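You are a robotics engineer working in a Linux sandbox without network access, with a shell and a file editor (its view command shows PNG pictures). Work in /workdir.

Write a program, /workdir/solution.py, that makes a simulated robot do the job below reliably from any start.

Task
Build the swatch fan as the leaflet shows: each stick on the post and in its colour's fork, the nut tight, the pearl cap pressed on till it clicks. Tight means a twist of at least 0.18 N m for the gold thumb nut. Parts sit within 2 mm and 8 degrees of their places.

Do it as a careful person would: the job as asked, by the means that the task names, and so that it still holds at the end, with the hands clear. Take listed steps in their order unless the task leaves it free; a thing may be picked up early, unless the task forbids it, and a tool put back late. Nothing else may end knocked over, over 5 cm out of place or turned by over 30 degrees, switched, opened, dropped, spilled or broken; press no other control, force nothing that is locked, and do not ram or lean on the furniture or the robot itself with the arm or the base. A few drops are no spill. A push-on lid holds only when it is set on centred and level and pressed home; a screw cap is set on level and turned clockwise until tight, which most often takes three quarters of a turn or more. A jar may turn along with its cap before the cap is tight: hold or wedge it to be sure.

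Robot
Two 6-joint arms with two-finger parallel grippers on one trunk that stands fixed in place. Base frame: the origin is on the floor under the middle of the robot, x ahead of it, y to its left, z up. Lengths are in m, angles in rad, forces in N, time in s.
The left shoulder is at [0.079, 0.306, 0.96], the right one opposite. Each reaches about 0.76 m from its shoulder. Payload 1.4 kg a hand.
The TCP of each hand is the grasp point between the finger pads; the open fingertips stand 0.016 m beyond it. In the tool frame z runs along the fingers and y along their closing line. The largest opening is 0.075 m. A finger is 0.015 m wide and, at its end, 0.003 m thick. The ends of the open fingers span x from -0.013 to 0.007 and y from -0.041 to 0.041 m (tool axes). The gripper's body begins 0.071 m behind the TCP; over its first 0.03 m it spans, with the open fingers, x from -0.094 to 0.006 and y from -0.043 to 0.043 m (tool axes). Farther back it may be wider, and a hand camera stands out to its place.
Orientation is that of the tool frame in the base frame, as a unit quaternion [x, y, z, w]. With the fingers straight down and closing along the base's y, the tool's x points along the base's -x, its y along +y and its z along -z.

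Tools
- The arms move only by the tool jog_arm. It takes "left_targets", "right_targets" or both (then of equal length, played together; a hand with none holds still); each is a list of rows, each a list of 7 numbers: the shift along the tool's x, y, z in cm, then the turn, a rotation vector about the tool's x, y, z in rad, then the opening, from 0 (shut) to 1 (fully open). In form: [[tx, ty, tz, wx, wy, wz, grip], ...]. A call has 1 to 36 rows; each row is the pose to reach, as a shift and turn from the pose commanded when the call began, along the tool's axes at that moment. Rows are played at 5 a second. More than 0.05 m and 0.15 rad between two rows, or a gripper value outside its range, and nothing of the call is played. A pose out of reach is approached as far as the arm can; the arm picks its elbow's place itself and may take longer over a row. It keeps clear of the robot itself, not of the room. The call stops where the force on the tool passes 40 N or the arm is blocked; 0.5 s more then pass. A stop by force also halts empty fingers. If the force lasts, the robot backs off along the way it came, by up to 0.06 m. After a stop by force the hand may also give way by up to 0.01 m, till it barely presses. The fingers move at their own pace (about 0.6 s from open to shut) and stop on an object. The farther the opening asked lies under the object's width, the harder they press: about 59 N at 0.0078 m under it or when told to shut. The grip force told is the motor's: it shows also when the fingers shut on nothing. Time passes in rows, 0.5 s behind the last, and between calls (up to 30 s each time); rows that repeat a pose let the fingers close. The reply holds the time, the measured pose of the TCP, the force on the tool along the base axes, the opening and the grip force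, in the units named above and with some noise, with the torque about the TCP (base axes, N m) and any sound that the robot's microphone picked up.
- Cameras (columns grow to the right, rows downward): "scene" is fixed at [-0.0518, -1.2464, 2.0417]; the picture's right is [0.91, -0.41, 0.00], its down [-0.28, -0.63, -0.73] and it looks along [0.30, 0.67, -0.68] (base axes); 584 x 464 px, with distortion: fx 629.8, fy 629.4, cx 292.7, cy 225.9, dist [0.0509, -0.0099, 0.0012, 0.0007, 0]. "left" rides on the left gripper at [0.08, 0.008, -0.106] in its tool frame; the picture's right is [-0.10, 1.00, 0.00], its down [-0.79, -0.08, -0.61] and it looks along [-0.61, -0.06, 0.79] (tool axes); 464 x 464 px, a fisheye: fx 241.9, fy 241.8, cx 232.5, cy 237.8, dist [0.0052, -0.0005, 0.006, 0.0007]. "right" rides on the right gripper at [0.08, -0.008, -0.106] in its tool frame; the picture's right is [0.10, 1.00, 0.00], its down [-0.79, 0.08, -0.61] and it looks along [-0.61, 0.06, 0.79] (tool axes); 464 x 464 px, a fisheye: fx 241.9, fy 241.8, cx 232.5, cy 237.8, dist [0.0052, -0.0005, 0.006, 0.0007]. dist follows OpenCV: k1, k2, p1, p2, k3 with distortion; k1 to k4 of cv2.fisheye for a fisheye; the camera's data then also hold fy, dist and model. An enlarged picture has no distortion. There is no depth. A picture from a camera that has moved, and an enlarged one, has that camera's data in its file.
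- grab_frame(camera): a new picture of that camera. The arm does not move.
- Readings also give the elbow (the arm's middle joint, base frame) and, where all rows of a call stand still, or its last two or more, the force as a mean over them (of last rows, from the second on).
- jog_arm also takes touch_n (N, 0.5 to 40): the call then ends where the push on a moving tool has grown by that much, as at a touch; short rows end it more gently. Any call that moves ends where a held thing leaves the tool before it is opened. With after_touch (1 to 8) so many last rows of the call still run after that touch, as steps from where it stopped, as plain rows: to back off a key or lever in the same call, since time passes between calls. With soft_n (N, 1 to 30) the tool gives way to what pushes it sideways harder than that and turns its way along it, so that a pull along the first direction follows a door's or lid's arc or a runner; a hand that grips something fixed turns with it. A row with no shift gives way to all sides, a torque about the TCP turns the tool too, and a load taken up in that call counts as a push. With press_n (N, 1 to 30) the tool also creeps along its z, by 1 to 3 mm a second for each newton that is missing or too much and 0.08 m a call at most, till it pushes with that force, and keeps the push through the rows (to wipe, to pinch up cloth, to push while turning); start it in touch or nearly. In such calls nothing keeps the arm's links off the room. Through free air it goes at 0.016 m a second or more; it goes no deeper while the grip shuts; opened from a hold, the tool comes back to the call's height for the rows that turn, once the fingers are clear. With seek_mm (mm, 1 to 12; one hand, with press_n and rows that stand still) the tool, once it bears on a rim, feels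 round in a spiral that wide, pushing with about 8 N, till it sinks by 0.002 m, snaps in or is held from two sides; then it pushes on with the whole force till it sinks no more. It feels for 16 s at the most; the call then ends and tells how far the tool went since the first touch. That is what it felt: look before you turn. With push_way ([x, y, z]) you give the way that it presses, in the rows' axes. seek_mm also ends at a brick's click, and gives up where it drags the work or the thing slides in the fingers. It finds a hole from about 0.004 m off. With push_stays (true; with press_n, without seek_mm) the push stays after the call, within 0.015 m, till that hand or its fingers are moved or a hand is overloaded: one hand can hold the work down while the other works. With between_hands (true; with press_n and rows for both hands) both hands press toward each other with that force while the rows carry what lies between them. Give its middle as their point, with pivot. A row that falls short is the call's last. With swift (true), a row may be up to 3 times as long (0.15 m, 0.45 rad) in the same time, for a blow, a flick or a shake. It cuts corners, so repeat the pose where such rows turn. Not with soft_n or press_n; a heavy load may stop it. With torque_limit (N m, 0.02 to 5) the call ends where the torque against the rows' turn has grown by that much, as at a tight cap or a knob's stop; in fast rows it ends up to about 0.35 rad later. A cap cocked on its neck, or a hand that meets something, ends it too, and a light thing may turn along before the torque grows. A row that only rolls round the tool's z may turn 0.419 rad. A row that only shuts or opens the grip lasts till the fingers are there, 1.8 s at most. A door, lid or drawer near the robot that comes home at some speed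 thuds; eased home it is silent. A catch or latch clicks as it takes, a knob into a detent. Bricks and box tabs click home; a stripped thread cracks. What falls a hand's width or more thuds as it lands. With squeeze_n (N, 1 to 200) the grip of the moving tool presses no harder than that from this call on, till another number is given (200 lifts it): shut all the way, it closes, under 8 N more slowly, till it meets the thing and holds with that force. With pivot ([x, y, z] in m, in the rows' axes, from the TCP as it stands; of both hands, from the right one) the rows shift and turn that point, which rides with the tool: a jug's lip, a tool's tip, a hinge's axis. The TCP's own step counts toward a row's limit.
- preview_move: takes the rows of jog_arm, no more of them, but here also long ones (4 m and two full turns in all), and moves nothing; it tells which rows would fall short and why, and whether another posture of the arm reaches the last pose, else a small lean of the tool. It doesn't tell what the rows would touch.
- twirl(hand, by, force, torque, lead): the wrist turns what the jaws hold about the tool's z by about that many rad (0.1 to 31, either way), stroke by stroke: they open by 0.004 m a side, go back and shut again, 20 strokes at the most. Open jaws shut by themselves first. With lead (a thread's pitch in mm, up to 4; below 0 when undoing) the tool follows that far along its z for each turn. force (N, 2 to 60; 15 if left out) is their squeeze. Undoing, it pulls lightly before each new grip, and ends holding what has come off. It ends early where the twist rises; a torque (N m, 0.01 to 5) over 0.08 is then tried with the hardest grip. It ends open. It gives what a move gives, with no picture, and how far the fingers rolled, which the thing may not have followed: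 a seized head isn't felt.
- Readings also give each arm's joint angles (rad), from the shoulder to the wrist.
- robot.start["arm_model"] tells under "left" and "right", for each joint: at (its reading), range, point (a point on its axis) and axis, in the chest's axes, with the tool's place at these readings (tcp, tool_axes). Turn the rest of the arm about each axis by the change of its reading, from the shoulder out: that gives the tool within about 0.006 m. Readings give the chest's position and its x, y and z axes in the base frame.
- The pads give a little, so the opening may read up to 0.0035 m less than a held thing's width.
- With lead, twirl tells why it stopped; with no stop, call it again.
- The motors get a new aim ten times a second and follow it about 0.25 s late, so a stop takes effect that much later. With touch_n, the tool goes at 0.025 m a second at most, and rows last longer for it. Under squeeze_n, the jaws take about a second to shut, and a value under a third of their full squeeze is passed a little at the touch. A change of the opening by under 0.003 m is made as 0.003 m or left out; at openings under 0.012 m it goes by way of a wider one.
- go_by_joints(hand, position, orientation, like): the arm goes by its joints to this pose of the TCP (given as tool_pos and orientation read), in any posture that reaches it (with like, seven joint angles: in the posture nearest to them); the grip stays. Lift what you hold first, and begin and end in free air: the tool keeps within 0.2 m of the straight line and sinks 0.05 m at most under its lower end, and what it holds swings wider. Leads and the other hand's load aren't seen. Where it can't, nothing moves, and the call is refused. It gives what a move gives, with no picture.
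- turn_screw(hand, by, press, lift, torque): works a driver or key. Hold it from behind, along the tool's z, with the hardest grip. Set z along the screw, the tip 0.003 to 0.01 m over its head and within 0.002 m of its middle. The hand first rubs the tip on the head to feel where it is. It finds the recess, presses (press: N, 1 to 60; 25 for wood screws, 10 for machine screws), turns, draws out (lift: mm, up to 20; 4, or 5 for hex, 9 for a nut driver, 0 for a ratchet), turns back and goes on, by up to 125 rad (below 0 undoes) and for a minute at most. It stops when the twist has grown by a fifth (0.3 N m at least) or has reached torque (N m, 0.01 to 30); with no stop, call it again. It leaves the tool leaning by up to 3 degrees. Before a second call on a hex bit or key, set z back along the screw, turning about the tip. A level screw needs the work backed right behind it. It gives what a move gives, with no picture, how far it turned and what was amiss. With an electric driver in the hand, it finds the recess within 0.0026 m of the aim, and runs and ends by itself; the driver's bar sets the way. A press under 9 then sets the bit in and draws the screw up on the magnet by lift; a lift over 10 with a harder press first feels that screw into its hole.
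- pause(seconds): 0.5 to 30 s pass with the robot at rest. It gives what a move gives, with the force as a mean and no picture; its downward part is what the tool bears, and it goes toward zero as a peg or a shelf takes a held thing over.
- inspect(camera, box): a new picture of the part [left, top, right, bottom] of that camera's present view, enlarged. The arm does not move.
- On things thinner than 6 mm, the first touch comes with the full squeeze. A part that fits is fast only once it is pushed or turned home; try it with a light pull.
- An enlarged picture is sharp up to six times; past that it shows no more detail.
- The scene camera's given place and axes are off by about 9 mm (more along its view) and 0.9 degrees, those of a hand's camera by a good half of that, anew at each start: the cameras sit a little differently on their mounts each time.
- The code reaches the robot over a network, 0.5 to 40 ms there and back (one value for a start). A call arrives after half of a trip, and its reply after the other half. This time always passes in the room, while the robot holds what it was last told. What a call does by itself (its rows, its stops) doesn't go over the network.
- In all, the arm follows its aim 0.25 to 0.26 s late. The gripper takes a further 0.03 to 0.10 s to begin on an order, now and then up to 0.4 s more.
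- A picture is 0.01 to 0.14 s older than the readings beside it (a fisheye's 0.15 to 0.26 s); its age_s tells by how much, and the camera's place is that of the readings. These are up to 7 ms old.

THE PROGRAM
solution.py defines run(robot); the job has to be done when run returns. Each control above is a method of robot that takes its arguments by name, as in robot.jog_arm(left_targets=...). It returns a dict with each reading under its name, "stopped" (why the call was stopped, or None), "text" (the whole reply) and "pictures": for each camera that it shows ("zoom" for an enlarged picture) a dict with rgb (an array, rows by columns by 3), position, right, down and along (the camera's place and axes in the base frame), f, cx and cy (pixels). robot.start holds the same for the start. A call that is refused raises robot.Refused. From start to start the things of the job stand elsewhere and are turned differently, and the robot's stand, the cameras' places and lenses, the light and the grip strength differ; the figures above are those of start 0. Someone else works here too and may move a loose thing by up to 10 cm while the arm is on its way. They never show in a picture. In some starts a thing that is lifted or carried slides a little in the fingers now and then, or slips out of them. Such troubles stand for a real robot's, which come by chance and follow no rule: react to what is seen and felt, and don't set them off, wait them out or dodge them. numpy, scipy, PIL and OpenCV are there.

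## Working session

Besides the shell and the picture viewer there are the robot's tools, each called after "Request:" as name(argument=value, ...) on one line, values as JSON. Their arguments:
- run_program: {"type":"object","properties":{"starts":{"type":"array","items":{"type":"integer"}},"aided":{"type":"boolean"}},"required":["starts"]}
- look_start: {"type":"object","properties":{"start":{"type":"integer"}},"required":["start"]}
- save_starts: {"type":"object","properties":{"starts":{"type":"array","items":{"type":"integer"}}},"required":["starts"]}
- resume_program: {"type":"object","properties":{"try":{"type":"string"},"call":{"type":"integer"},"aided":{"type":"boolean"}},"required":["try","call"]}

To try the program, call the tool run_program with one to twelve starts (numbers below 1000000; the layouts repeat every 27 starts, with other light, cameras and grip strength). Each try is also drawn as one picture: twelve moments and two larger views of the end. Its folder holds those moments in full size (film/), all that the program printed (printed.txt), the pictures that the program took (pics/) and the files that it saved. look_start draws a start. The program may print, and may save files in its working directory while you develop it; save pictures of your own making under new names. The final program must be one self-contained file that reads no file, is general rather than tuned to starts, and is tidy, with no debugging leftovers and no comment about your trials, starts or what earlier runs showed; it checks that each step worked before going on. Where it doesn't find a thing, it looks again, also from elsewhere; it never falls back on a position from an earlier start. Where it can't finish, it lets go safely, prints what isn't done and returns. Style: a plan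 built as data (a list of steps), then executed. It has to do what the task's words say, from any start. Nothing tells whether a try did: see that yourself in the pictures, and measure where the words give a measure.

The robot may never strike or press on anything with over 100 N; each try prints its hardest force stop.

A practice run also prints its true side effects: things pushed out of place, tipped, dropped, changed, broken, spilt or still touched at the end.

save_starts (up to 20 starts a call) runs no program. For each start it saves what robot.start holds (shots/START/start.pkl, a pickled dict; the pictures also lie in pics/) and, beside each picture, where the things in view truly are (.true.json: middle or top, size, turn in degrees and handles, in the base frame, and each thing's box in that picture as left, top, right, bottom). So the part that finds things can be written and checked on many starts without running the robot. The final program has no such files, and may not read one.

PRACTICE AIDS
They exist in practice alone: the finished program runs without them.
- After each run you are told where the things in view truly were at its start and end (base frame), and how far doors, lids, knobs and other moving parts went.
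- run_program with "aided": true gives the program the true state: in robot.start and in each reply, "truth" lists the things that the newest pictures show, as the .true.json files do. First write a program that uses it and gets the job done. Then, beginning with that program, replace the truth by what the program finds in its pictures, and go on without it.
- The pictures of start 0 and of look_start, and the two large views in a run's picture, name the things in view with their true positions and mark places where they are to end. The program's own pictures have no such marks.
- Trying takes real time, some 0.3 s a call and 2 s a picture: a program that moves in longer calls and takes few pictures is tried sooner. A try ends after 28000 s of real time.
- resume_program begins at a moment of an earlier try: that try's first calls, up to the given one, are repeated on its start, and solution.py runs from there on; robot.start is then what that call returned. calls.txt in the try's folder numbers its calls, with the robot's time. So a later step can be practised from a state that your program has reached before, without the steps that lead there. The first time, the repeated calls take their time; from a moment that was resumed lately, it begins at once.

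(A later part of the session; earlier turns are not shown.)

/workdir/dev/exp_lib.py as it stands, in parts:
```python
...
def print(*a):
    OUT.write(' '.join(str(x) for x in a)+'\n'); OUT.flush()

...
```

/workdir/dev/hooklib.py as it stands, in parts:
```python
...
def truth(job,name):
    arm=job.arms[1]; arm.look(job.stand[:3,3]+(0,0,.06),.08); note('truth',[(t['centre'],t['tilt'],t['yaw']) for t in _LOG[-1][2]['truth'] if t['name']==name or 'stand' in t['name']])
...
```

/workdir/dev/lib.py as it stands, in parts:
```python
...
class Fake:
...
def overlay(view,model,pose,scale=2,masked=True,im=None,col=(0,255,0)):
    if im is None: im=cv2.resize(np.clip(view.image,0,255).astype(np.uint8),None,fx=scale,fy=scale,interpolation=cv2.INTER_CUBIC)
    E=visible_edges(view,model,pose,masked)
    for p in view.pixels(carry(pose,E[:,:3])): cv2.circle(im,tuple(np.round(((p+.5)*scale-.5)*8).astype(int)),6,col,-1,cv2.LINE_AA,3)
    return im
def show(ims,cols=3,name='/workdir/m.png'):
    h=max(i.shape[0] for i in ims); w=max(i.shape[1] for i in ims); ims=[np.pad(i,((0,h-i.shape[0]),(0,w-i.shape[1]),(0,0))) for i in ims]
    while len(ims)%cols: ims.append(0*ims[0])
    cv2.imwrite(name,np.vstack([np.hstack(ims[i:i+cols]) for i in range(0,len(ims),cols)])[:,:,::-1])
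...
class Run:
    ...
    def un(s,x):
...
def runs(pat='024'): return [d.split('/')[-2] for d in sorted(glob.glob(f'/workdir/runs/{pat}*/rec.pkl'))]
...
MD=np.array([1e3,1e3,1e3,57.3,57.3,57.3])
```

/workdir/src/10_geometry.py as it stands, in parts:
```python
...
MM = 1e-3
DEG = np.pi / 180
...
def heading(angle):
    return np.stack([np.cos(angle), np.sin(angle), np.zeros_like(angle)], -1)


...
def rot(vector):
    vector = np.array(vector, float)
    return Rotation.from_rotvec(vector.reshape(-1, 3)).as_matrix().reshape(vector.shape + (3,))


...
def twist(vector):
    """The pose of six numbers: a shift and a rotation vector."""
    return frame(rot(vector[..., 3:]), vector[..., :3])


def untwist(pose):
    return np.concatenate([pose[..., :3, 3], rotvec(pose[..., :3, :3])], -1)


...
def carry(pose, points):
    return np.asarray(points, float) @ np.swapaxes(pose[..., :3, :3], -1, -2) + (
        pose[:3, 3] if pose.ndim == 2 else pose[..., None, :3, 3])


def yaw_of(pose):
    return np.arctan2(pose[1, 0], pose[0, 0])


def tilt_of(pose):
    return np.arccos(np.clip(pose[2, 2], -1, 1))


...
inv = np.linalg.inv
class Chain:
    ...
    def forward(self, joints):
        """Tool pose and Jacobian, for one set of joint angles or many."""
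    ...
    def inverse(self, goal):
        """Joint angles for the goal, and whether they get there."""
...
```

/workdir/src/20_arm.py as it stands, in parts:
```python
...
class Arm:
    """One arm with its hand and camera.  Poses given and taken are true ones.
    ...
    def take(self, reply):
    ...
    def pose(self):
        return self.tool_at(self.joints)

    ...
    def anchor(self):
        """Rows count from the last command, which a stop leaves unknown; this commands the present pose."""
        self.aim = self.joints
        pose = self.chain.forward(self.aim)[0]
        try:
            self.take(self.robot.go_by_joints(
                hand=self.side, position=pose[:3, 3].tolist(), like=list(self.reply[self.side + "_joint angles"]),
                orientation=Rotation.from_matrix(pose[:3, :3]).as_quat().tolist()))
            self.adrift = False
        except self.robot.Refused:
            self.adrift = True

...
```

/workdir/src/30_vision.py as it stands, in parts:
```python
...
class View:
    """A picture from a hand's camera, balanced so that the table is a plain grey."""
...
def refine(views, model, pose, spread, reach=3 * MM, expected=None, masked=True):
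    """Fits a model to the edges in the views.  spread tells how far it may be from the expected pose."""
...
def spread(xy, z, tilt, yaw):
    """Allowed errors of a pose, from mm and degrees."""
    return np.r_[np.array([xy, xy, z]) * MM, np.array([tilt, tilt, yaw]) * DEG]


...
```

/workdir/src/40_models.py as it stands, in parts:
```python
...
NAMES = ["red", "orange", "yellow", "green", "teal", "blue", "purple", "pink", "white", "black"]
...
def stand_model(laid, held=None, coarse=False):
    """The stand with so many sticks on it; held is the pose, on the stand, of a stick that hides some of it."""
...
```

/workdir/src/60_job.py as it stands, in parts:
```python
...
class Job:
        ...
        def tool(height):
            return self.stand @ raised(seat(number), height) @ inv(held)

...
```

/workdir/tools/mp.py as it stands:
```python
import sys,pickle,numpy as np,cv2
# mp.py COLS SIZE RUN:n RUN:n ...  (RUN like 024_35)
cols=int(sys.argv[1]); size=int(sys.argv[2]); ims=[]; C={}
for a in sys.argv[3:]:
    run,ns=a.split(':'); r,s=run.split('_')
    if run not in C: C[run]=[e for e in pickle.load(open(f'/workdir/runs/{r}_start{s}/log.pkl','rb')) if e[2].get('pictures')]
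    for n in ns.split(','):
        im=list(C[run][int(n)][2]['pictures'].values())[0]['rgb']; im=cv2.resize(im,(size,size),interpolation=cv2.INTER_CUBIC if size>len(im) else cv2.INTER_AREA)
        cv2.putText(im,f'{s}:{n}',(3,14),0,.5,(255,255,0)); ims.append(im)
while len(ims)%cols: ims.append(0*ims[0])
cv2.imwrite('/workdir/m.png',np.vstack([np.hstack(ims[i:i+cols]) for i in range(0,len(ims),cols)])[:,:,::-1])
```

View /workdir/m.png

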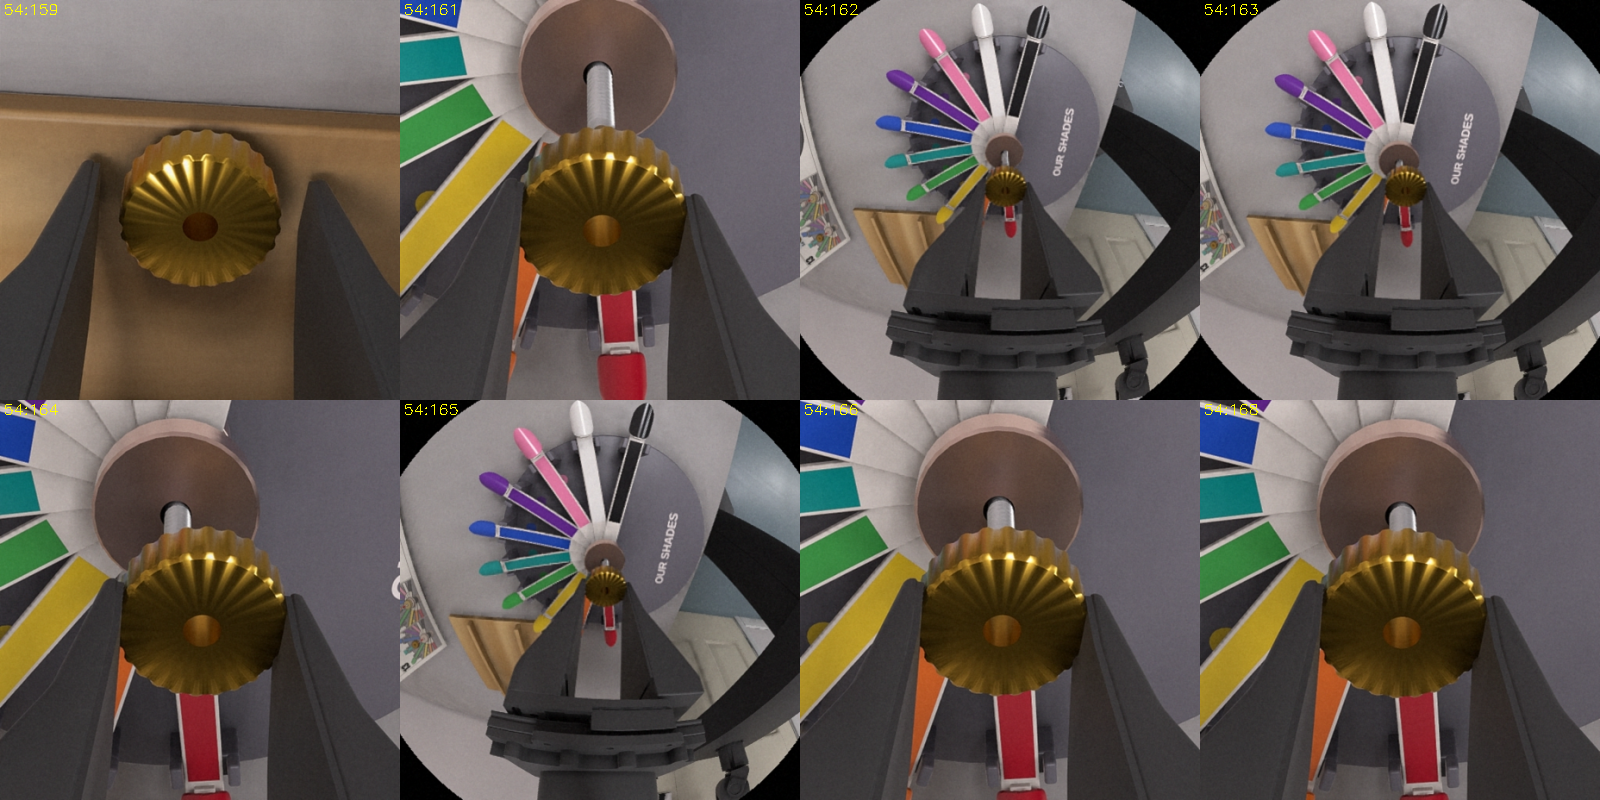

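```bash
cd /workdir/dev; cat /tmp/r1.txt; cat > u1.py <<'E'
from lib import *
TN={'hub cover':'hub cover','thumb nut':'gold thumb nut','pearl cap':'pearl cap'}
def true_stand(tr):
    s=tr['swatch fan stand']; ps=[np.array(s['centre'][:2])]
    for n in NAMES:
        t=tr.get(n+' swatch stick')
        if t: ps.append(np.array(t['centre'][:2])-0.057*heading((t['yaw']+90)*DEG)[:2])
    ps=np.array(ps); return np.clip(ps[1:].mean(0) if len(ps)>1 else ps[0],ps[0]-.5*MM,ps[0]+.5*MM)
def cases(name):
    R=Run(name); out=[]; last=None
    for e in R.rec:
        if e['fn']=='fit_stand' and e['caller']=='see_stand' and e['caller2']=='thread_on': last=e
        if e['fn']=='quality' and e['caller']=='see_held' and e['caller2']=='thread_on' and last is not None and e['args'][0]['view']==last['args'][0]['view']+1:
            if out and out[-1][1]['args'][0]['view']==e['args'][0]['view']: out.pop()
            out.append((last,e))
    return R,out
if __name__=='__main__':
  for name in runs(sys.argv[1]):
    R,cs=cases(name); rows={}
    for s,q in cs:
        v=R.un(s['args'][0]); z,part,fit=R.un(q['args']); st=R.un(s['res']); held=q['loc']['held']
        t=v.truth.get(TN[part.name])
        if not t or 'swatch fan stand' not in v.truth: continue
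        true=np.array(t['centre'])-np.r_[true_stand(v.truth),0.74]
        yaw=yaw_of(v.tool)+np.pi; Rz=rot([0,0,-yaw])
        free=refine([v],stand_model(10),st.pose,spread(10,3,3,6),1.5*MM)
        seen=fit.pose[:3,3]
        rows.setdefault(part.name,[]).append(np.r_[Rz@(seen-st.pose[:3,3]-true)*1e3,Rz@(carry(z.tool,held[:3,3])-st.pose[:3,3]-true)*1e3,Rz@(free.pose[:3,:3].T@(seen-free.pose[:3,3])@rot([0,0,yaw_of(free.pose)]).T-true)*1e3,(Rz@st.pose[:3,2])[:2]*57.3,(Rz@free.pose[:3,2])[:2]*57.3])
    for k,r in rows.items():
        m=np.mean(r,0); print(name[:3],name[9:],k.ljust(10),str(len(r)).rjust(2),'seen',m[:3].round(1),'held',m[3:6].round(1),'free',m[6:9].round(1),'tilt',m[9:11].round(1),m[11:].round(1))
E
export OMP_NUM_THREADS=1 OPENBLAS_NUM_THREADS=1; python u1.py 02
```

```text
024 28 hub cover   2 seen [ 0.  -0.4 -0.1] held [-0.7 -0.5  1. ] free [ 0.1  0.1 -0.2] tilt [-0.  -0.1] [-0.  -0.3]
024 28 thumb nut   2 seen [-1.   0.2  1.1] held [-1.   0.1  1.3] free [-0.5  0.1  1. ] tilt [-0.1  0. ] [-0.3  0. ]
024 28 pearl cap   2 seen [-0.5 -0.2  1.2] held [-0.6 -0.3  1.3] free [-0.5  0.2  1.1] tilt [-0.  -0.1] [-0.  -0.3]
024 32 hub cover   2 seen [-0.4  0.2 -0.2] held [-0.8  0.   0.6] free [-0.3 -0.1 -0.2] tilt [-0.  0.] [-0.   0.2]
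024 32 thumb nut   2 seen [-1.1 -0.1 -0.1] held [-1.3 -0.2 -0.1] free [-1.  -0.3 -0.1] tilt [-0.  0.] [-0.   0.2]
024 32 pearl cap   2 seen [-0.9  0.3  1.4] held [-1.1  0.2  1.5] free [-0.8 -0.   1.5] tilt [0.  0.1] [-0.   0.2]
024 38 hub cover   2 seen [-0.   0.2 -0. ] held [-0.2  0.1  0.3] free [-0.1  0.6 -0.1] tilt [ 0.1 -0.1] [ 0.1 -0.3]
024 38 thumb nut   6 seen [-0.8  0.2  0.5] held [-0.6  0.2  0.4] free [-0.5  0.4  0.5] tilt [-0.1 -0.1] [-0.2 -0.1]
024 38 pearl cap   3 seen [-3.4  0.6  1.5] held [-2.6  0.8  1.6] free [-3.5  1.2  1.4] tilt [ 0.  -0.2] [ 0.  -0.4]
024 39 hub cover   5 seen [0.2 0.5 0.1] held [-0.9  0.4  1.7] free [0.1 0.1 0.2] tilt [0.1 0.1] [0.1 0.3]
024 41 hub cover   2 seen [-0.1 -0.1  0. ] held [-0.2 -0.2  0.4] free [-0.1  0.8 -0.1] tilt [ 0.  -0.2] [ 0.1 -0.6]
024 41 thumb nut   3 seen [-1.1 -0.3  0.2] held [-1.1 -0.4  0.2] free [-0.   0.2  0.2] tilt [-0.2 -0.1] [-0.6 -0.4]
024 47 hub cover   3 seen [ 0.1 -0.1 -0.2] held [-0.3 -0.1  0.4] free [ 0.1  0.8 -0.2] tilt [ 0.  -0.2] [-0.  -0.5]
024 47 thumb nut   4 seen [-0.2 -0.4  0.5] held [-0.5 -0.4  1.1] free [ 0.1 -0.   0.5] tilt [-0.1 -0.1] [-0.2 -0.2]
024 47 pearl cap   3 seen [-0.6 -1.   0.6] held [-0.5 -1.   0.6] free [-0.6 -0.2  0.5] tilt [ 0.  -0.3] [ 0.  -0.5]
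024 48 hub cover   2 seen [0.8 0.4 0.3] held [0.  0.3 1.2] free [0.8 0.8 0.3] tilt [ 0.  -0.1] [ 0.  -0.2]
024 48 thumb nut   2 seen [-1.1  0.6  0.9] held [-1.3  0.7  1. ] free [-0.4  0.3  0.9] tilt [-0.1  0. ] [-0.4  0.2]
024 48 pearl cap   2 seen [-0.7  0.9  1.2] held [-0.9  0.8  1.4] free [-0.5  1.2  1.2] tilt [-0.  -0.1] [-0.1 -0.2]
025 61 hub cover   2 seen [ 0.8  0.5 -0.1] held [0.5 0.4 0.5] free [ 0.2  0.4 -0.3] tilt [0.2 0. ] [0.4 0.1]
025 61 thumb nut   2 seen [1.3 1.2 1.5] held [1.5 1.2 1.2] free [0.8 1.  1.5] tilt [0.1 0.1] [0.3 0.1]
025 61 pearl cap   2 seen [0.  0.2 1.2] held [0.  0.2 1.1] free [-0.6  0.1  1.1] tilt [0.2 0. ] [0.4 0.1]
```

```bash
cd /workdir; awk '/DONE look over/{f=1} f' runs/027_start93/out.txt | cut -c1-200 | head -70; python tools/mp.py 4 464 027_93:129,130,131,132,133,136,140,145
```

```text
[346/117] DONE look over the table
[349/119]   spot hub cover [ 406. -116.  750.] 0.873 0.9251 True
[353/121]   measured hub cover [ 408.   -112.43  753.62] tilt [1, 1] [np.float64(0.9), np.float64(0.93)]
[353/121]   grip right yaw 0 pitch 0 cost 0.4273 footing [0.23] headroom 0.05212
[355/122]   at part 0.9746 [ -1.77  -0.1  -33.46] depth -2.237
[357/123]   at part 0.9723 [ 0.61  0.36 -0.88] depth -1.726
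[358/123]   width 0.0304
[360/124]     held 0.9537 [-1.91  0.75 15.97] [-0.02 -0.   -1.  ] was [-0.64  0.   14.37]
[363/125]     held 0.9681 [-1.61  0.7  15.77] [-0.01 -0.   -1.  ] was [-0.78  0.64 14.24]
[364/126]     stand 0.82 [376.92  47.66 740.95] -66.7
[366/127]     stand 0.85 [376.86  48.83 740.45] -66.66
[367/128]     held 0.9775 [-1.66  0.79 15.74] [-0.01 -0.   -1.  ] was [-0.66  0.61 14.32]
[368/128]   touch [-3.74  1.82 77.01]
[370/129]     stand 0.84 [378.3   48.2  741.04] -66.76
[371/130]     held 0.9643 [-1.74  0.81 16.  ] [-0.01 -0.   -1.  ] was [-1.37  0.76 15.3 ]
[372/130]   feel 0 0 [0. 0. 0.] [-0.73 -0.55 71.  ] [-0.6, -0.2, -0.3]
[373/131]     stand 0.85 [376.98  48.67 740.46] -66.66
[378/132] TROUBLE the stand is not where it was
[382/134]     stand 0.85 [376.63  46.63 739.27] -66.81
[383/135]   on post hub cover 0.8122 height 45.26 [ 0.53  1.03 43.77] 0.8997
[385/136] TROUBLE the stand is not where it was
[392/138]     stand 0.88 [377.4   45.63 739.21] -66.96
[393/139]   on post hub cover 0.8456 height 45.04 [ 0.35  1.04 43.76] 0.994
[395/140] TROUBLE the stand is not where it was
[400/142]     stand 0.84 [377.02  47.94 740.76] -66.89
[402/143]     stand 0.84 [376.52  46.76 739.31] -66.85
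[403/144]   on post hub cover 0.8278 height 45.13 [ 0.32  1.12 43.82] 0.9651
[405/145] TROUBLE the stand is not where it was
[412/147]     stand 0.86 [377.23  46.21 739.57] -66.97
[413/148]   on post hub cover 0.8978 height 45.03 [ 0.19  1.15 43.62] 0.9762
[415/149] TROUBLE the stand is not where it was
[417/149] END real 1425 cpu 118.5
```

View /workdir/m.png

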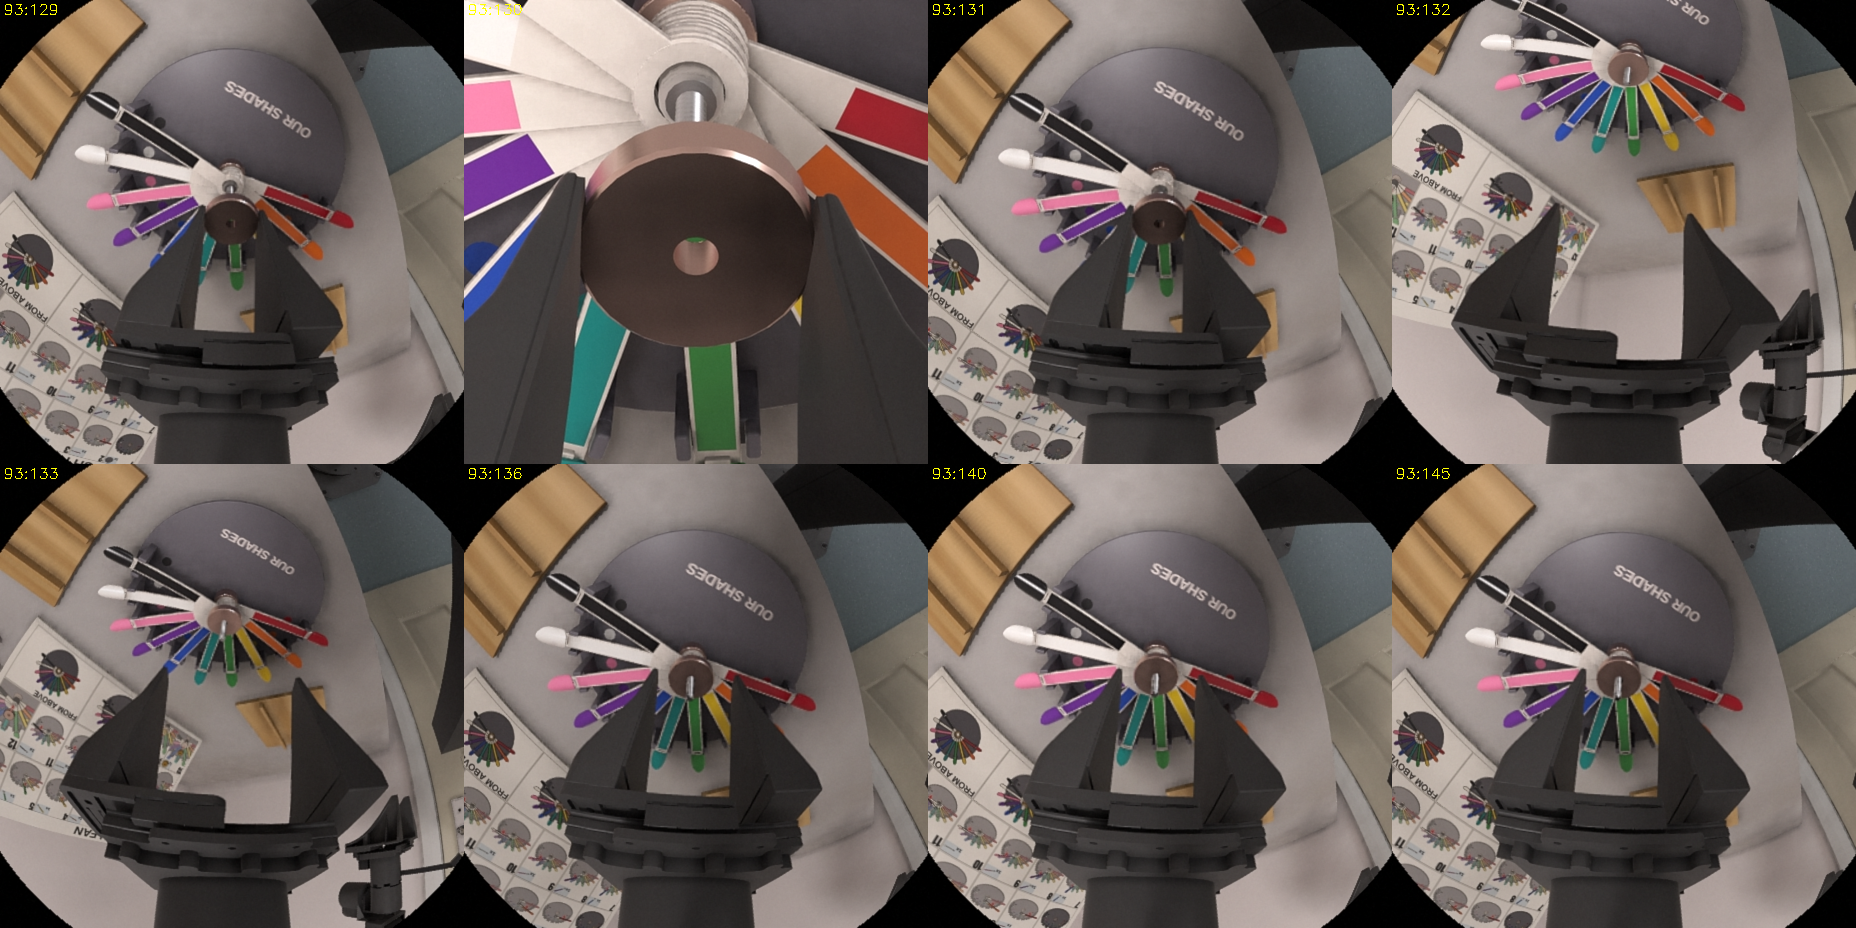

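```bash
cd /workdir/dev; sleep 100; cat /tmp/r1.txt; cat > u2.py <<'E'
from lib import *
R=Run('027_start93'); ims=[]
for e in R.rec:
    if e['fn'] in('fit_stand','find_stand') and e['caller']=='see_stand':
        v=R.un(e['args'][0]); r=R.un(e['res'])
        print(v.tag,e['fn'],e['caller2'],r and (round(r.support,2),r.count,(untwist(inv(e['stand'])@r.pose)*MD).round(1)), round(v.width*1e3), 'pitch',round(180-tilt_of(v.tool)/DEG), (v.tool[:3,3]-e['stand'][:3,3])*1e3)
        if e['fn']=='fit_stand' and v.tag[3:] in('129','132','136','134'): ims.append(overlay(v,stand_model(10),r.pose))
show(ims,2)
E
export OMP_NUM_THREADS=1 OPENBLAS_NUM_THREADS=1; python u2.py
```

```text
Stopped because the stand is not where it was. Not done: put on the hub cover; put on the thumb nut; tighten the thumb nut; press on the pearl cap.
027_start93 257 417 418
Stopped because the thumb nut does not go onto the pin. Not done: put on the thumb nut; tighten the thumb nut; press on the pearl cap.
027_start54 591 867 868
93:126 fit_stand thread_on (np.float64(0.82), np.int64(328), array([-3.9,  1.7,  1.1,  0.3,  0.2,  0.2])) 30 pitch 1 [ -1.317  -2.502 107.147]
93:127 fit_stand thread_on (np.float64(0.85), np.int64(327), array([-1.1,  0.4, -0.5, -0. , -0. ,  0. ])) 30 pitch 0 [ -2.481   3.005 102.075]
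93:129 fit_stand thread_on (np.float64(0.84), np.int64(326), array([ 1.1,  1.1,  0.6,  0.1,  0.1, -0.1])) 30 pitch 0 [  0.316  -1.498 100.622]
93:131 fit_stand thread_on (np.float64(0.85), np.int64(320), array([-1. , -1. , -0.6, -0. ,  0. ,  0.1])) 30 pitch 0 [-1.176 -0.992 90.56 ]
93:132 fit_stand height_on_post (np.float64(0.13), np.int64(47), array([-9.3, -8.1,  0.3,  0.1, -0.2, -3.1])) 75 pitch 25 [ -2.283   5.189 154.389]
93:132 find_stand height_on_post None 75 pitch 25 [ -2.283   5.189 154.389]
93:134 fit_stand height_on_post (np.float64(0.85), np.int64(411), array([ 0.7, -0.4, -1.6,  0.1, -0.2, -0. ])) 75 pitch 25 [ -4.544   3.593 152.827]
93:136 fit_stand hold_on_post (np.float64(0.09), np.int64(50), array([ 0.9, -0.7,  0.5,  0.1, -0.1, 25.1])) 44 pitch 0 [ -2.028  -0.946 102.614]
93:136 find_stand hold_on_post None 44 pitch 0 [ -2.028  -0.946 102.614]
93:138 fit_stand height_on_post (np.float64(0.88), np.int64(423), array([-0.7, -0.8, -2.1,  0.1,  0.4, -0.2])) 75 pitch 25 [ -6.196   4.498 152.921]
93:140 fit_stand hold_on_post (np.float64(0.12), np.int64(49), array([ 8.2, -8.4,  1. ,  0.2, -0.1, 24.8])) 44 pitch 0 [ -1.81    0.472 109.012]
93:140 find_stand hold_on_post None 44 pitch 0 [ -1.81    0.472 109.012]
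93:142 fit_stand height_on_post (np.float64(0.26), np.int64(82), array([-8.7, 10.3, 13.4,  2.8,  0.4,  7.6])) 75 pitch 24 [ -4.749   2.438 149.177]
93:142 find_stand height_on_post (np.float64(0.84), np.int64(362), array([-7.9, 19.6, 14.9,  2.7,  0.7, -0.3])) 75 pitch 24 [ -4.749   2.438 149.177]
93:143 fit_stand height_on_post (np.float64(0.84), np.int64(418), array([ 0.9, -0.9, -1.4, -0.1, -0.1,  0. ])) 75 pitch 25 [ -4.415   4.784 153.505]
93:145 fit_stand hold_on_post (np.float64(0.1), np.int64(44), array([ 9. , -1.6,  0.6,  0.1, -0. ,  2. ])) 44 pitch 1 [ -0.333   0.914 110.753]
93:145 find_stand hold_on_post None 44 pitch 1 [ -0.333   0.914 110.753]
93:147 fit_stand height_on_post (np.float64(0.86), np.int64(411), array([-1.5, -0.8, -1.4,  0.1,  0.4, -0.2])) 75 pitch 25 [-20.766  -9.651 176.791]
93:149 fit_stand hold_on_post (np.float64(0.08), np.int64(47), array([-7.4,  5.6,  0.7,  0.2, -0.1, 25.5])) 44 pitch 0 [ -2.867   1.714 110.874]
93:149 find_stand hold_on_post None 44 pitch 0 [ -2.867   1.714 110.874]
```

View /workdir/m.png

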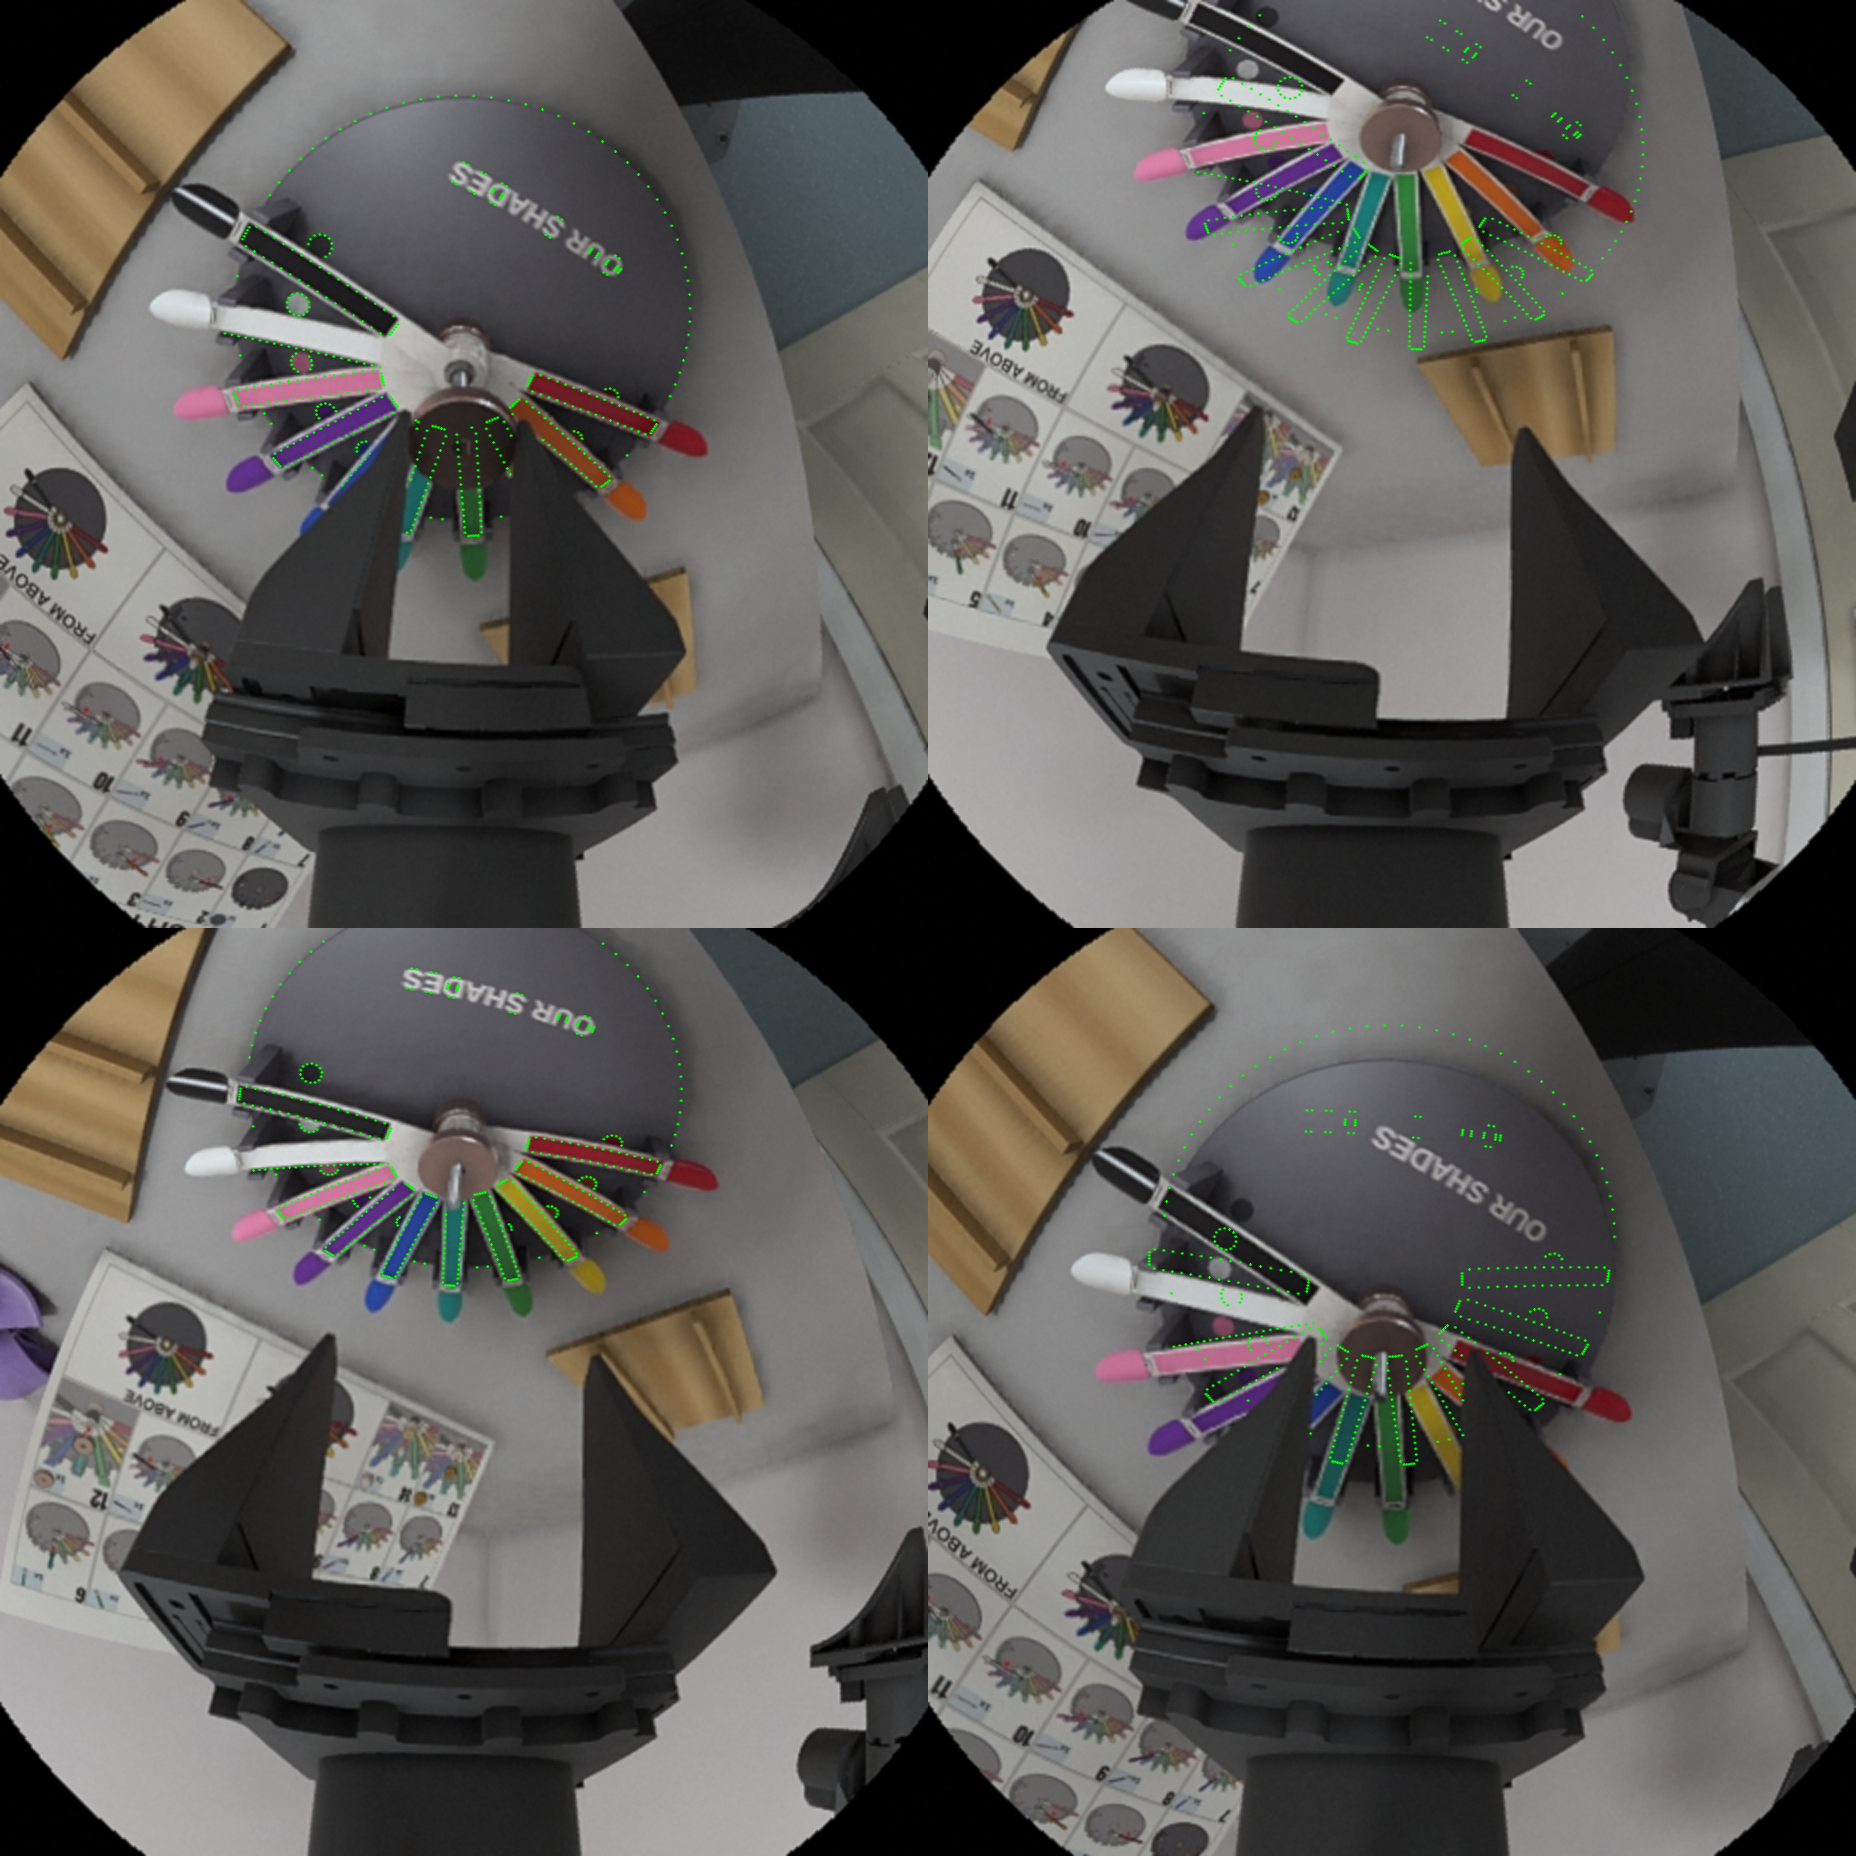

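```bash
cd /workdir/dev; python - <<'E'
import pickle,numpy as np
L=pickle.load(open('/workdir/runs/027_start93/log.pkl','rb'))
for i in list(range(372,386))+list(range(398,406)):
    n,kw,r=L[i]
    p=list(r.get('pictures',{}).values())
    rows=kw.get('right_targets') or kw.get('left_targets') or []
    print(i,n,list(kw)[0][:5],kw.get('camera',''),len(rows),r.get('time'),r.get('right_joint angles'),r.get('right_tool_pos'),r.get('right_gripper_width'),[(q.get('age_s'),np.round(q['position'],4),np.round(q['along'],3)) for q in p])
print(np.round(L[384][1]['right_targets'],3))
print(L[384][2]['text']); print(L[385][2]['text'])
E
```

```text
372 jog_arm right  13 653.7 [0.866, 1.134, 0.0, 0.654, 1.26, 1.534, 0.042] [0.3714, 0.0782, 0.8342] 0.0304 []
373 grab_frame camer right 0 None None None None [(0.184, array([0.3189, 0.0057, 0.9321]), array([ 0.393,  0.56 , -0.729]))]
374 jog_arm right  16 657.7 [0.869, 1.134, 0.0, 0.757, 1.157, 1.538, 0.042] [0.37, 0.0781, 0.808] 0.0304 []
375 jog_arm right  3 659.0 [0.871, 1.134, 0.0, 0.754, 1.161, 1.539, 0.042] [0.3698, 0.0786, 0.8085] 0.0454 []
376 jog_arm right  3 660.2 [0.867, 1.122, 0.0, 0.579, 1.34, 1.538, 0.04] [0.3701, 0.0778, 0.8587] 0.0454 []
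377 jog_arm right  6 662.0 [0.885, 0.559, 0.0, 1.449, 0.604, 1.548, 0.052] [0.3666, 0.0835, 0.9054] 0.075 []
378 grab_frame camer right 0 None None None None [(0.192, array([ 0.2934, -0.0139,  0.9572]), array([ 0.554,  0.747, -0.369]))]
379 jog_arm right  3 666.7 [0.887, 0.497, 0.0, 1.513, 0.693, 1.543, 0.052] [0.3424, 0.0569, 0.9057] 0.075 []
380 grab_frame camer right 0 None None None None [(0.181, array([ 0.2727, -0.0375,  0.9677]), array([ 0.523,  0.719, -0.457]))]
381 jog_arm right  5 669.3 [0.899, 0.557, 0.0, 1.449, 0.621, 1.653, 0.3] [0.365, 0.0822, 0.9054] 0.075 []
382 grab_frame camer right 0 None None None None [(0.178, array([0.2705, 0.0044, 0.9573]), array([ 0.711,  0.59 , -0.383]))]
383 inspect camer right 0 None None None None [(0.181, array([0.2706, 0.0043, 0.9574]), array([ 0.711,  0.59 , -0.382]))]
384 jog_arm right  6 671.5 [0.871, 1.117, 0.0, 0.648, 1.286, 1.539, 0.04] [0.3687, 0.0773, 0.8446] 0.0439 []
385 grab_frame camer right 0 None None None None [(0.169, array([0.3165, 0.0043, 0.9425]), array([ 0.392,  0.558, -0.732]))]
398 grab_frame camer right 0 None None None None [(0.174, array([0.3101, 0.0027, 0.9521]), array([ 0.467,  0.648, -0.602]))]
399 jog_arm right  4 702.6 [0.885, 0.489, 0.0, 1.628, 0.503, 1.543, 0.049] [0.3499, 0.0645, 0.8867] 0.075 []
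400 grab_frame camer right 0 None None None None [(0.181, array([ 0.2771, -0.0336,  0.9387]), array([ 0.546,  0.746, -0.382]))]
401 jog_arm right  4 705.1 [0.902, 0.559, 0.0, 1.445, 0.62, 1.656, 0.298] [0.3653, 0.0838, 0.9058] 0.075 []
402 grab_frame camer right 0 None None None None [(0.169, array([0.2706, 0.0059, 0.9573]), array([ 0.712,  0.592, -0.378]))]
403 inspect camer right 0 None None None None [(0.182, array([0.2706, 0.0059, 0.9573]), array([ 0.712,  0.592, -0.378]))]
404 jog_arm right  6 707.3 [0.871, 1.11, 0.0, 0.627, 1.3, 1.541, 0.044] [0.3696, 0.079, 0.8524] 0.0439 []
405 grab_frame camer right 0 None None None None [(0.193, array([0.3167, 0.0055, 0.9497]), array([ 0.402,  0.564, -0.721]))]
[[-2.130e-01 -4.000e-03  1.384e+00  2.000e-03  1.100e-01 -6.700e-02
   5.870e-01]
 [ 9.600e-02 -1.990e-01  2.599e+00 -3.000e-03  2.200e-01 -1.300e-01
   5.870e-01]
 [ 9.300e-01 -5.740e-01  3.589e+00 -1.700e-02  3.290e-01 -1.880e-01
   5.870e-01]
 [ 2.285e+00 -1.113e+00  4.302e+00 -3.800e-02  4.380e-01 -2.420e-01
   5.870e-01]
 [ 2.589e+00 -1.160e+00  4.842e+00 -3.800e-02  4.380e-01 -2.420e-01
   5.870e-01]
 [ 2.589e+00 -1.160e+00  4.842e+00 -3.800e-02  4.380e-01 -2.420e-01
   5.870e-01]]
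time: 671.5
left_tool_pos: [0.2585, 0.4235, 0.9287]
left_orientation: [-0.17, 0.985, -0.006, -0.017]
left_ft_force: [1.0, -0.1, -0.6]
left_wrist_torque: [0.02, 0.01, 0.0]
left_gripper_width: 0.0745
left_finger_force: 0.0
left_joint angles: [-0.524, 0.075, 0.0, 1.96, 1.143, 1.569, -0.182]
left_elbow: [0.0941, 0.32, 1.223]
right_tool_pos: [0.3687, 0.0773, 0.8446]
right_orientation: [-0.404, 0.914, 0.034, 0.034]
right_ft_force: [-2.3, -1.5, -0.6]
right_wrist_torque: [0.02, -0.01, 0.0]
right_gripper_width: 0.0439
right_finger_force: 0.0
right_joint angles: [0.871, 1.117, 0.0, 0.648, 1.286, 1.539, 0.04]
right_elbow: [0.2262, -0.103, 1.0761]
right joints allow a turn about the tool's z of: [2.094, -2.094]
chest position: [-0.0001, 0.0001, 0.9599]
chest axes: [[1.0, 0.0, 0.0], [0.0, 1.0, 0.0], [0.0, 0.0, 1.0]]
taken
```

```bash
cd /workdir/dev; cat > u3.py <<'E'
from lib import *
rows=[]
for d in sorted(glob.glob('/workdir/runs/027_*')):
    L=pickle.load(open(d+'/log.pkl','rb')); arms={k:Arm(Fake(L[0][2]),k) for k in('left','right')}
    for i,(n,kw,r) in enumerate(L):
        if n=='go_by_joints' and 'refused' not in r:
            a=arms[kw['hand']]; a.aim=a.joints; a.take(r)
        if n!='jog_arm' or 'refused' in r: continue
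        s='left' if 'left_targets' in kw else 'right'; a=arms[s]; T=np.array(kw[s+'_targets'])[:,:6]/np.repeat([100,1],3)
        J=a.chain.inverse(a.chain.forward(a.aim)[0]@twist(T))[0]; J=np.vstack([a.aim,J]); t0=a.reply['time']; a.take(r); a.aim=J[-1]
        if i+1<len(L) and L[i+1][0] in('grab_frame','inspect') and L[i+1][1]['camera']==s and not r['stopped']:
            v=View(list(L[i+1][2]['pictures'].values())[0],a); v2=None
            if i+2<len(L) and L[i+2][0] in('grab_frame','inspect') and L[i+2][1]['camera']==s: v2=View(list(L[i+2][2]['pictures'].values())[0],a)
            st=np.abs(np.diff(J,axis=0))
            rows.append((d[-2:],i,len(T),st.max(0),a.aim-a.joints,v.joints-a.joints,None if v2 is None else v2.joints-v.joints,J[-1],st))
pickle.dump(rows,open('u3.pkl','wb'))
E
export OMP_NUM_THREADS=1 OPENBLAS_NUM_THREADS=1; python u3.py; python - <<'E'
import pickle,numpy as np
np.set_printoptions(precision=3,suppress=True,linewidth=200)
R=pickle.load(open('/workdir/dev/u3.pkl','rb')); print(len(R))
S=np.array([r[3] for r in R]); M=np.array([r[4] for r in R]); V=np.array([r[5] for r in R])
for j in range(6):
    print('joint',j)
    for lo,hi in((0,.03),(.03,.06),(.06,.09),(.09,.12),(.12,.15),(.15,.18),(.18,.22),(.22,1)):
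        k=(S[:,j]>=lo)&(S[:,j]<hi)
        if k.sum(): print('  ',lo,k.sum(),'miss',np.percentile(np.abs(M[k,j]-np.median(M[:,j])),[50,90,100]),'moving',np.percentile(np.abs(V[k,j]),[50,90,100]))
E
```

```text
2354
joint 0
   0 1786 miss [0.001 0.003 0.011] moving [0.001 0.002 0.005]
   0.03 176 miss [0.002 0.004 0.007] moving [0.001 0.002 0.004]
   0.06 352 miss [0.002 0.005 0.012] moving [0.001 0.002 0.004]
   0.09 37 miss [0.001 0.007 0.009] moving [0.001 0.002 0.004]
   0.12 3 miss [0.003 0.009 0.01 ] moving [0.    0.001 0.001]
joint 1
   0 1775 miss [0.003 0.01  0.021] moving [0.002 0.005 0.019]
   0.03 345 miss [0.007 0.013 0.022] moving [0.002 0.006 0.013]
   0.06 114 miss [0.006 0.012 0.029] moving [0.002 0.005 0.012]
   0.09 75 miss [0.007 0.013 0.018] moving [0.002 0.004 0.008]
   0.12 36 miss [0.008 0.017 0.036] moving [0.002 0.006 0.013]
   0.15 6 miss [0.007 0.026 0.038] moving [0.002 0.008 0.012]
   0.18 3 miss [0.007 0.013 0.014] moving [0.003 0.003 0.003]
joint 2
   0 1614 miss [0.004 0.01  0.037] moving [0.003 0.01  0.026]
   0.03 339 miss [0.005 0.013 0.046] moving [0.002 0.008 0.039]
   0.06 179 miss [0.006 0.018 0.045] moving [0.004 0.011 0.024]
   0.09 85 miss [0.006 0.016 0.049] moving [0.003 0.008 0.02 ]
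   0.12 47 miss [0.005 0.02  0.031] moving [0.002 0.007 0.014]
   0.15 26 miss [0.004 0.011 0.015] moving [0.003 0.007 0.019]
   0.18 33 miss [0.007 0.018 0.029] moving [0.004 0.009 0.013]
   0.22 31 miss [0.006 0.045 0.061] moving [0.003 0.016 0.024]
joint 3
   0 1492 miss [0.004 0.009 0.029] moving [0.002 0.007 0.021]
   0.03 512 miss [0.004 0.012 0.026] moving [0.002 0.005 0.017]
   0.06 201 miss [0.004 0.013 0.026] moving [0.002 0.005 0.01 ]
   0.09 48 miss [0.005 0.013 0.022] moving [0.002 0.005 0.009]
   0.12 38 miss [0.003 0.01  0.021] moving [0.002 0.006 0.012]
   0.15 35 miss [0.005 0.012 0.03 ] moving [0.003 0.005 0.012]
   0.18 20 miss [0.005 0.028 0.036] moving [0.002 0.008 0.012]
   0.22 8 miss [0.005 0.006 0.007] moving [0.002 0.006 0.007]
joint 4
   0 2008 miss [0.002 0.005 0.017] moving [0.001 0.002 0.005]
   0.03 237 miss [0.004 0.008 0.011] moving [0.    0.002 0.005]
   0.06 60 miss [0.005 0.008 0.012] moving [0.001 0.002 0.004]
   0.09 44 miss [0.004 0.008 0.011] moving [0.001 0.003 0.004]
   0.12 5 miss [0.004 0.004 0.005] moving [0.001 0.003 0.004]
joint 5
   0 1578 miss [0.002 0.004 0.013] moving [0.001 0.003 0.006]
   0.03 143 miss [0.003 0.007 0.013] moving [0.001 0.002 0.004]
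   0.06 103 miss [0.004 0.008 0.014] moving [0.001 0.003 0.005]
   0.09 207 miss [0.004 0.008 0.012] moving [0.001 0.003 0.005]
   0.12 246 miss [0.004 0.008 0.011] moving [0.001 0.003 0.005]
   0.15 62 miss [0.004 0.008 0.011] moving [0.001 0.003 0.004]
   0.18 15 miss [0.004 0.007 0.01 ] moving [0.002 0.004 0.005]
```

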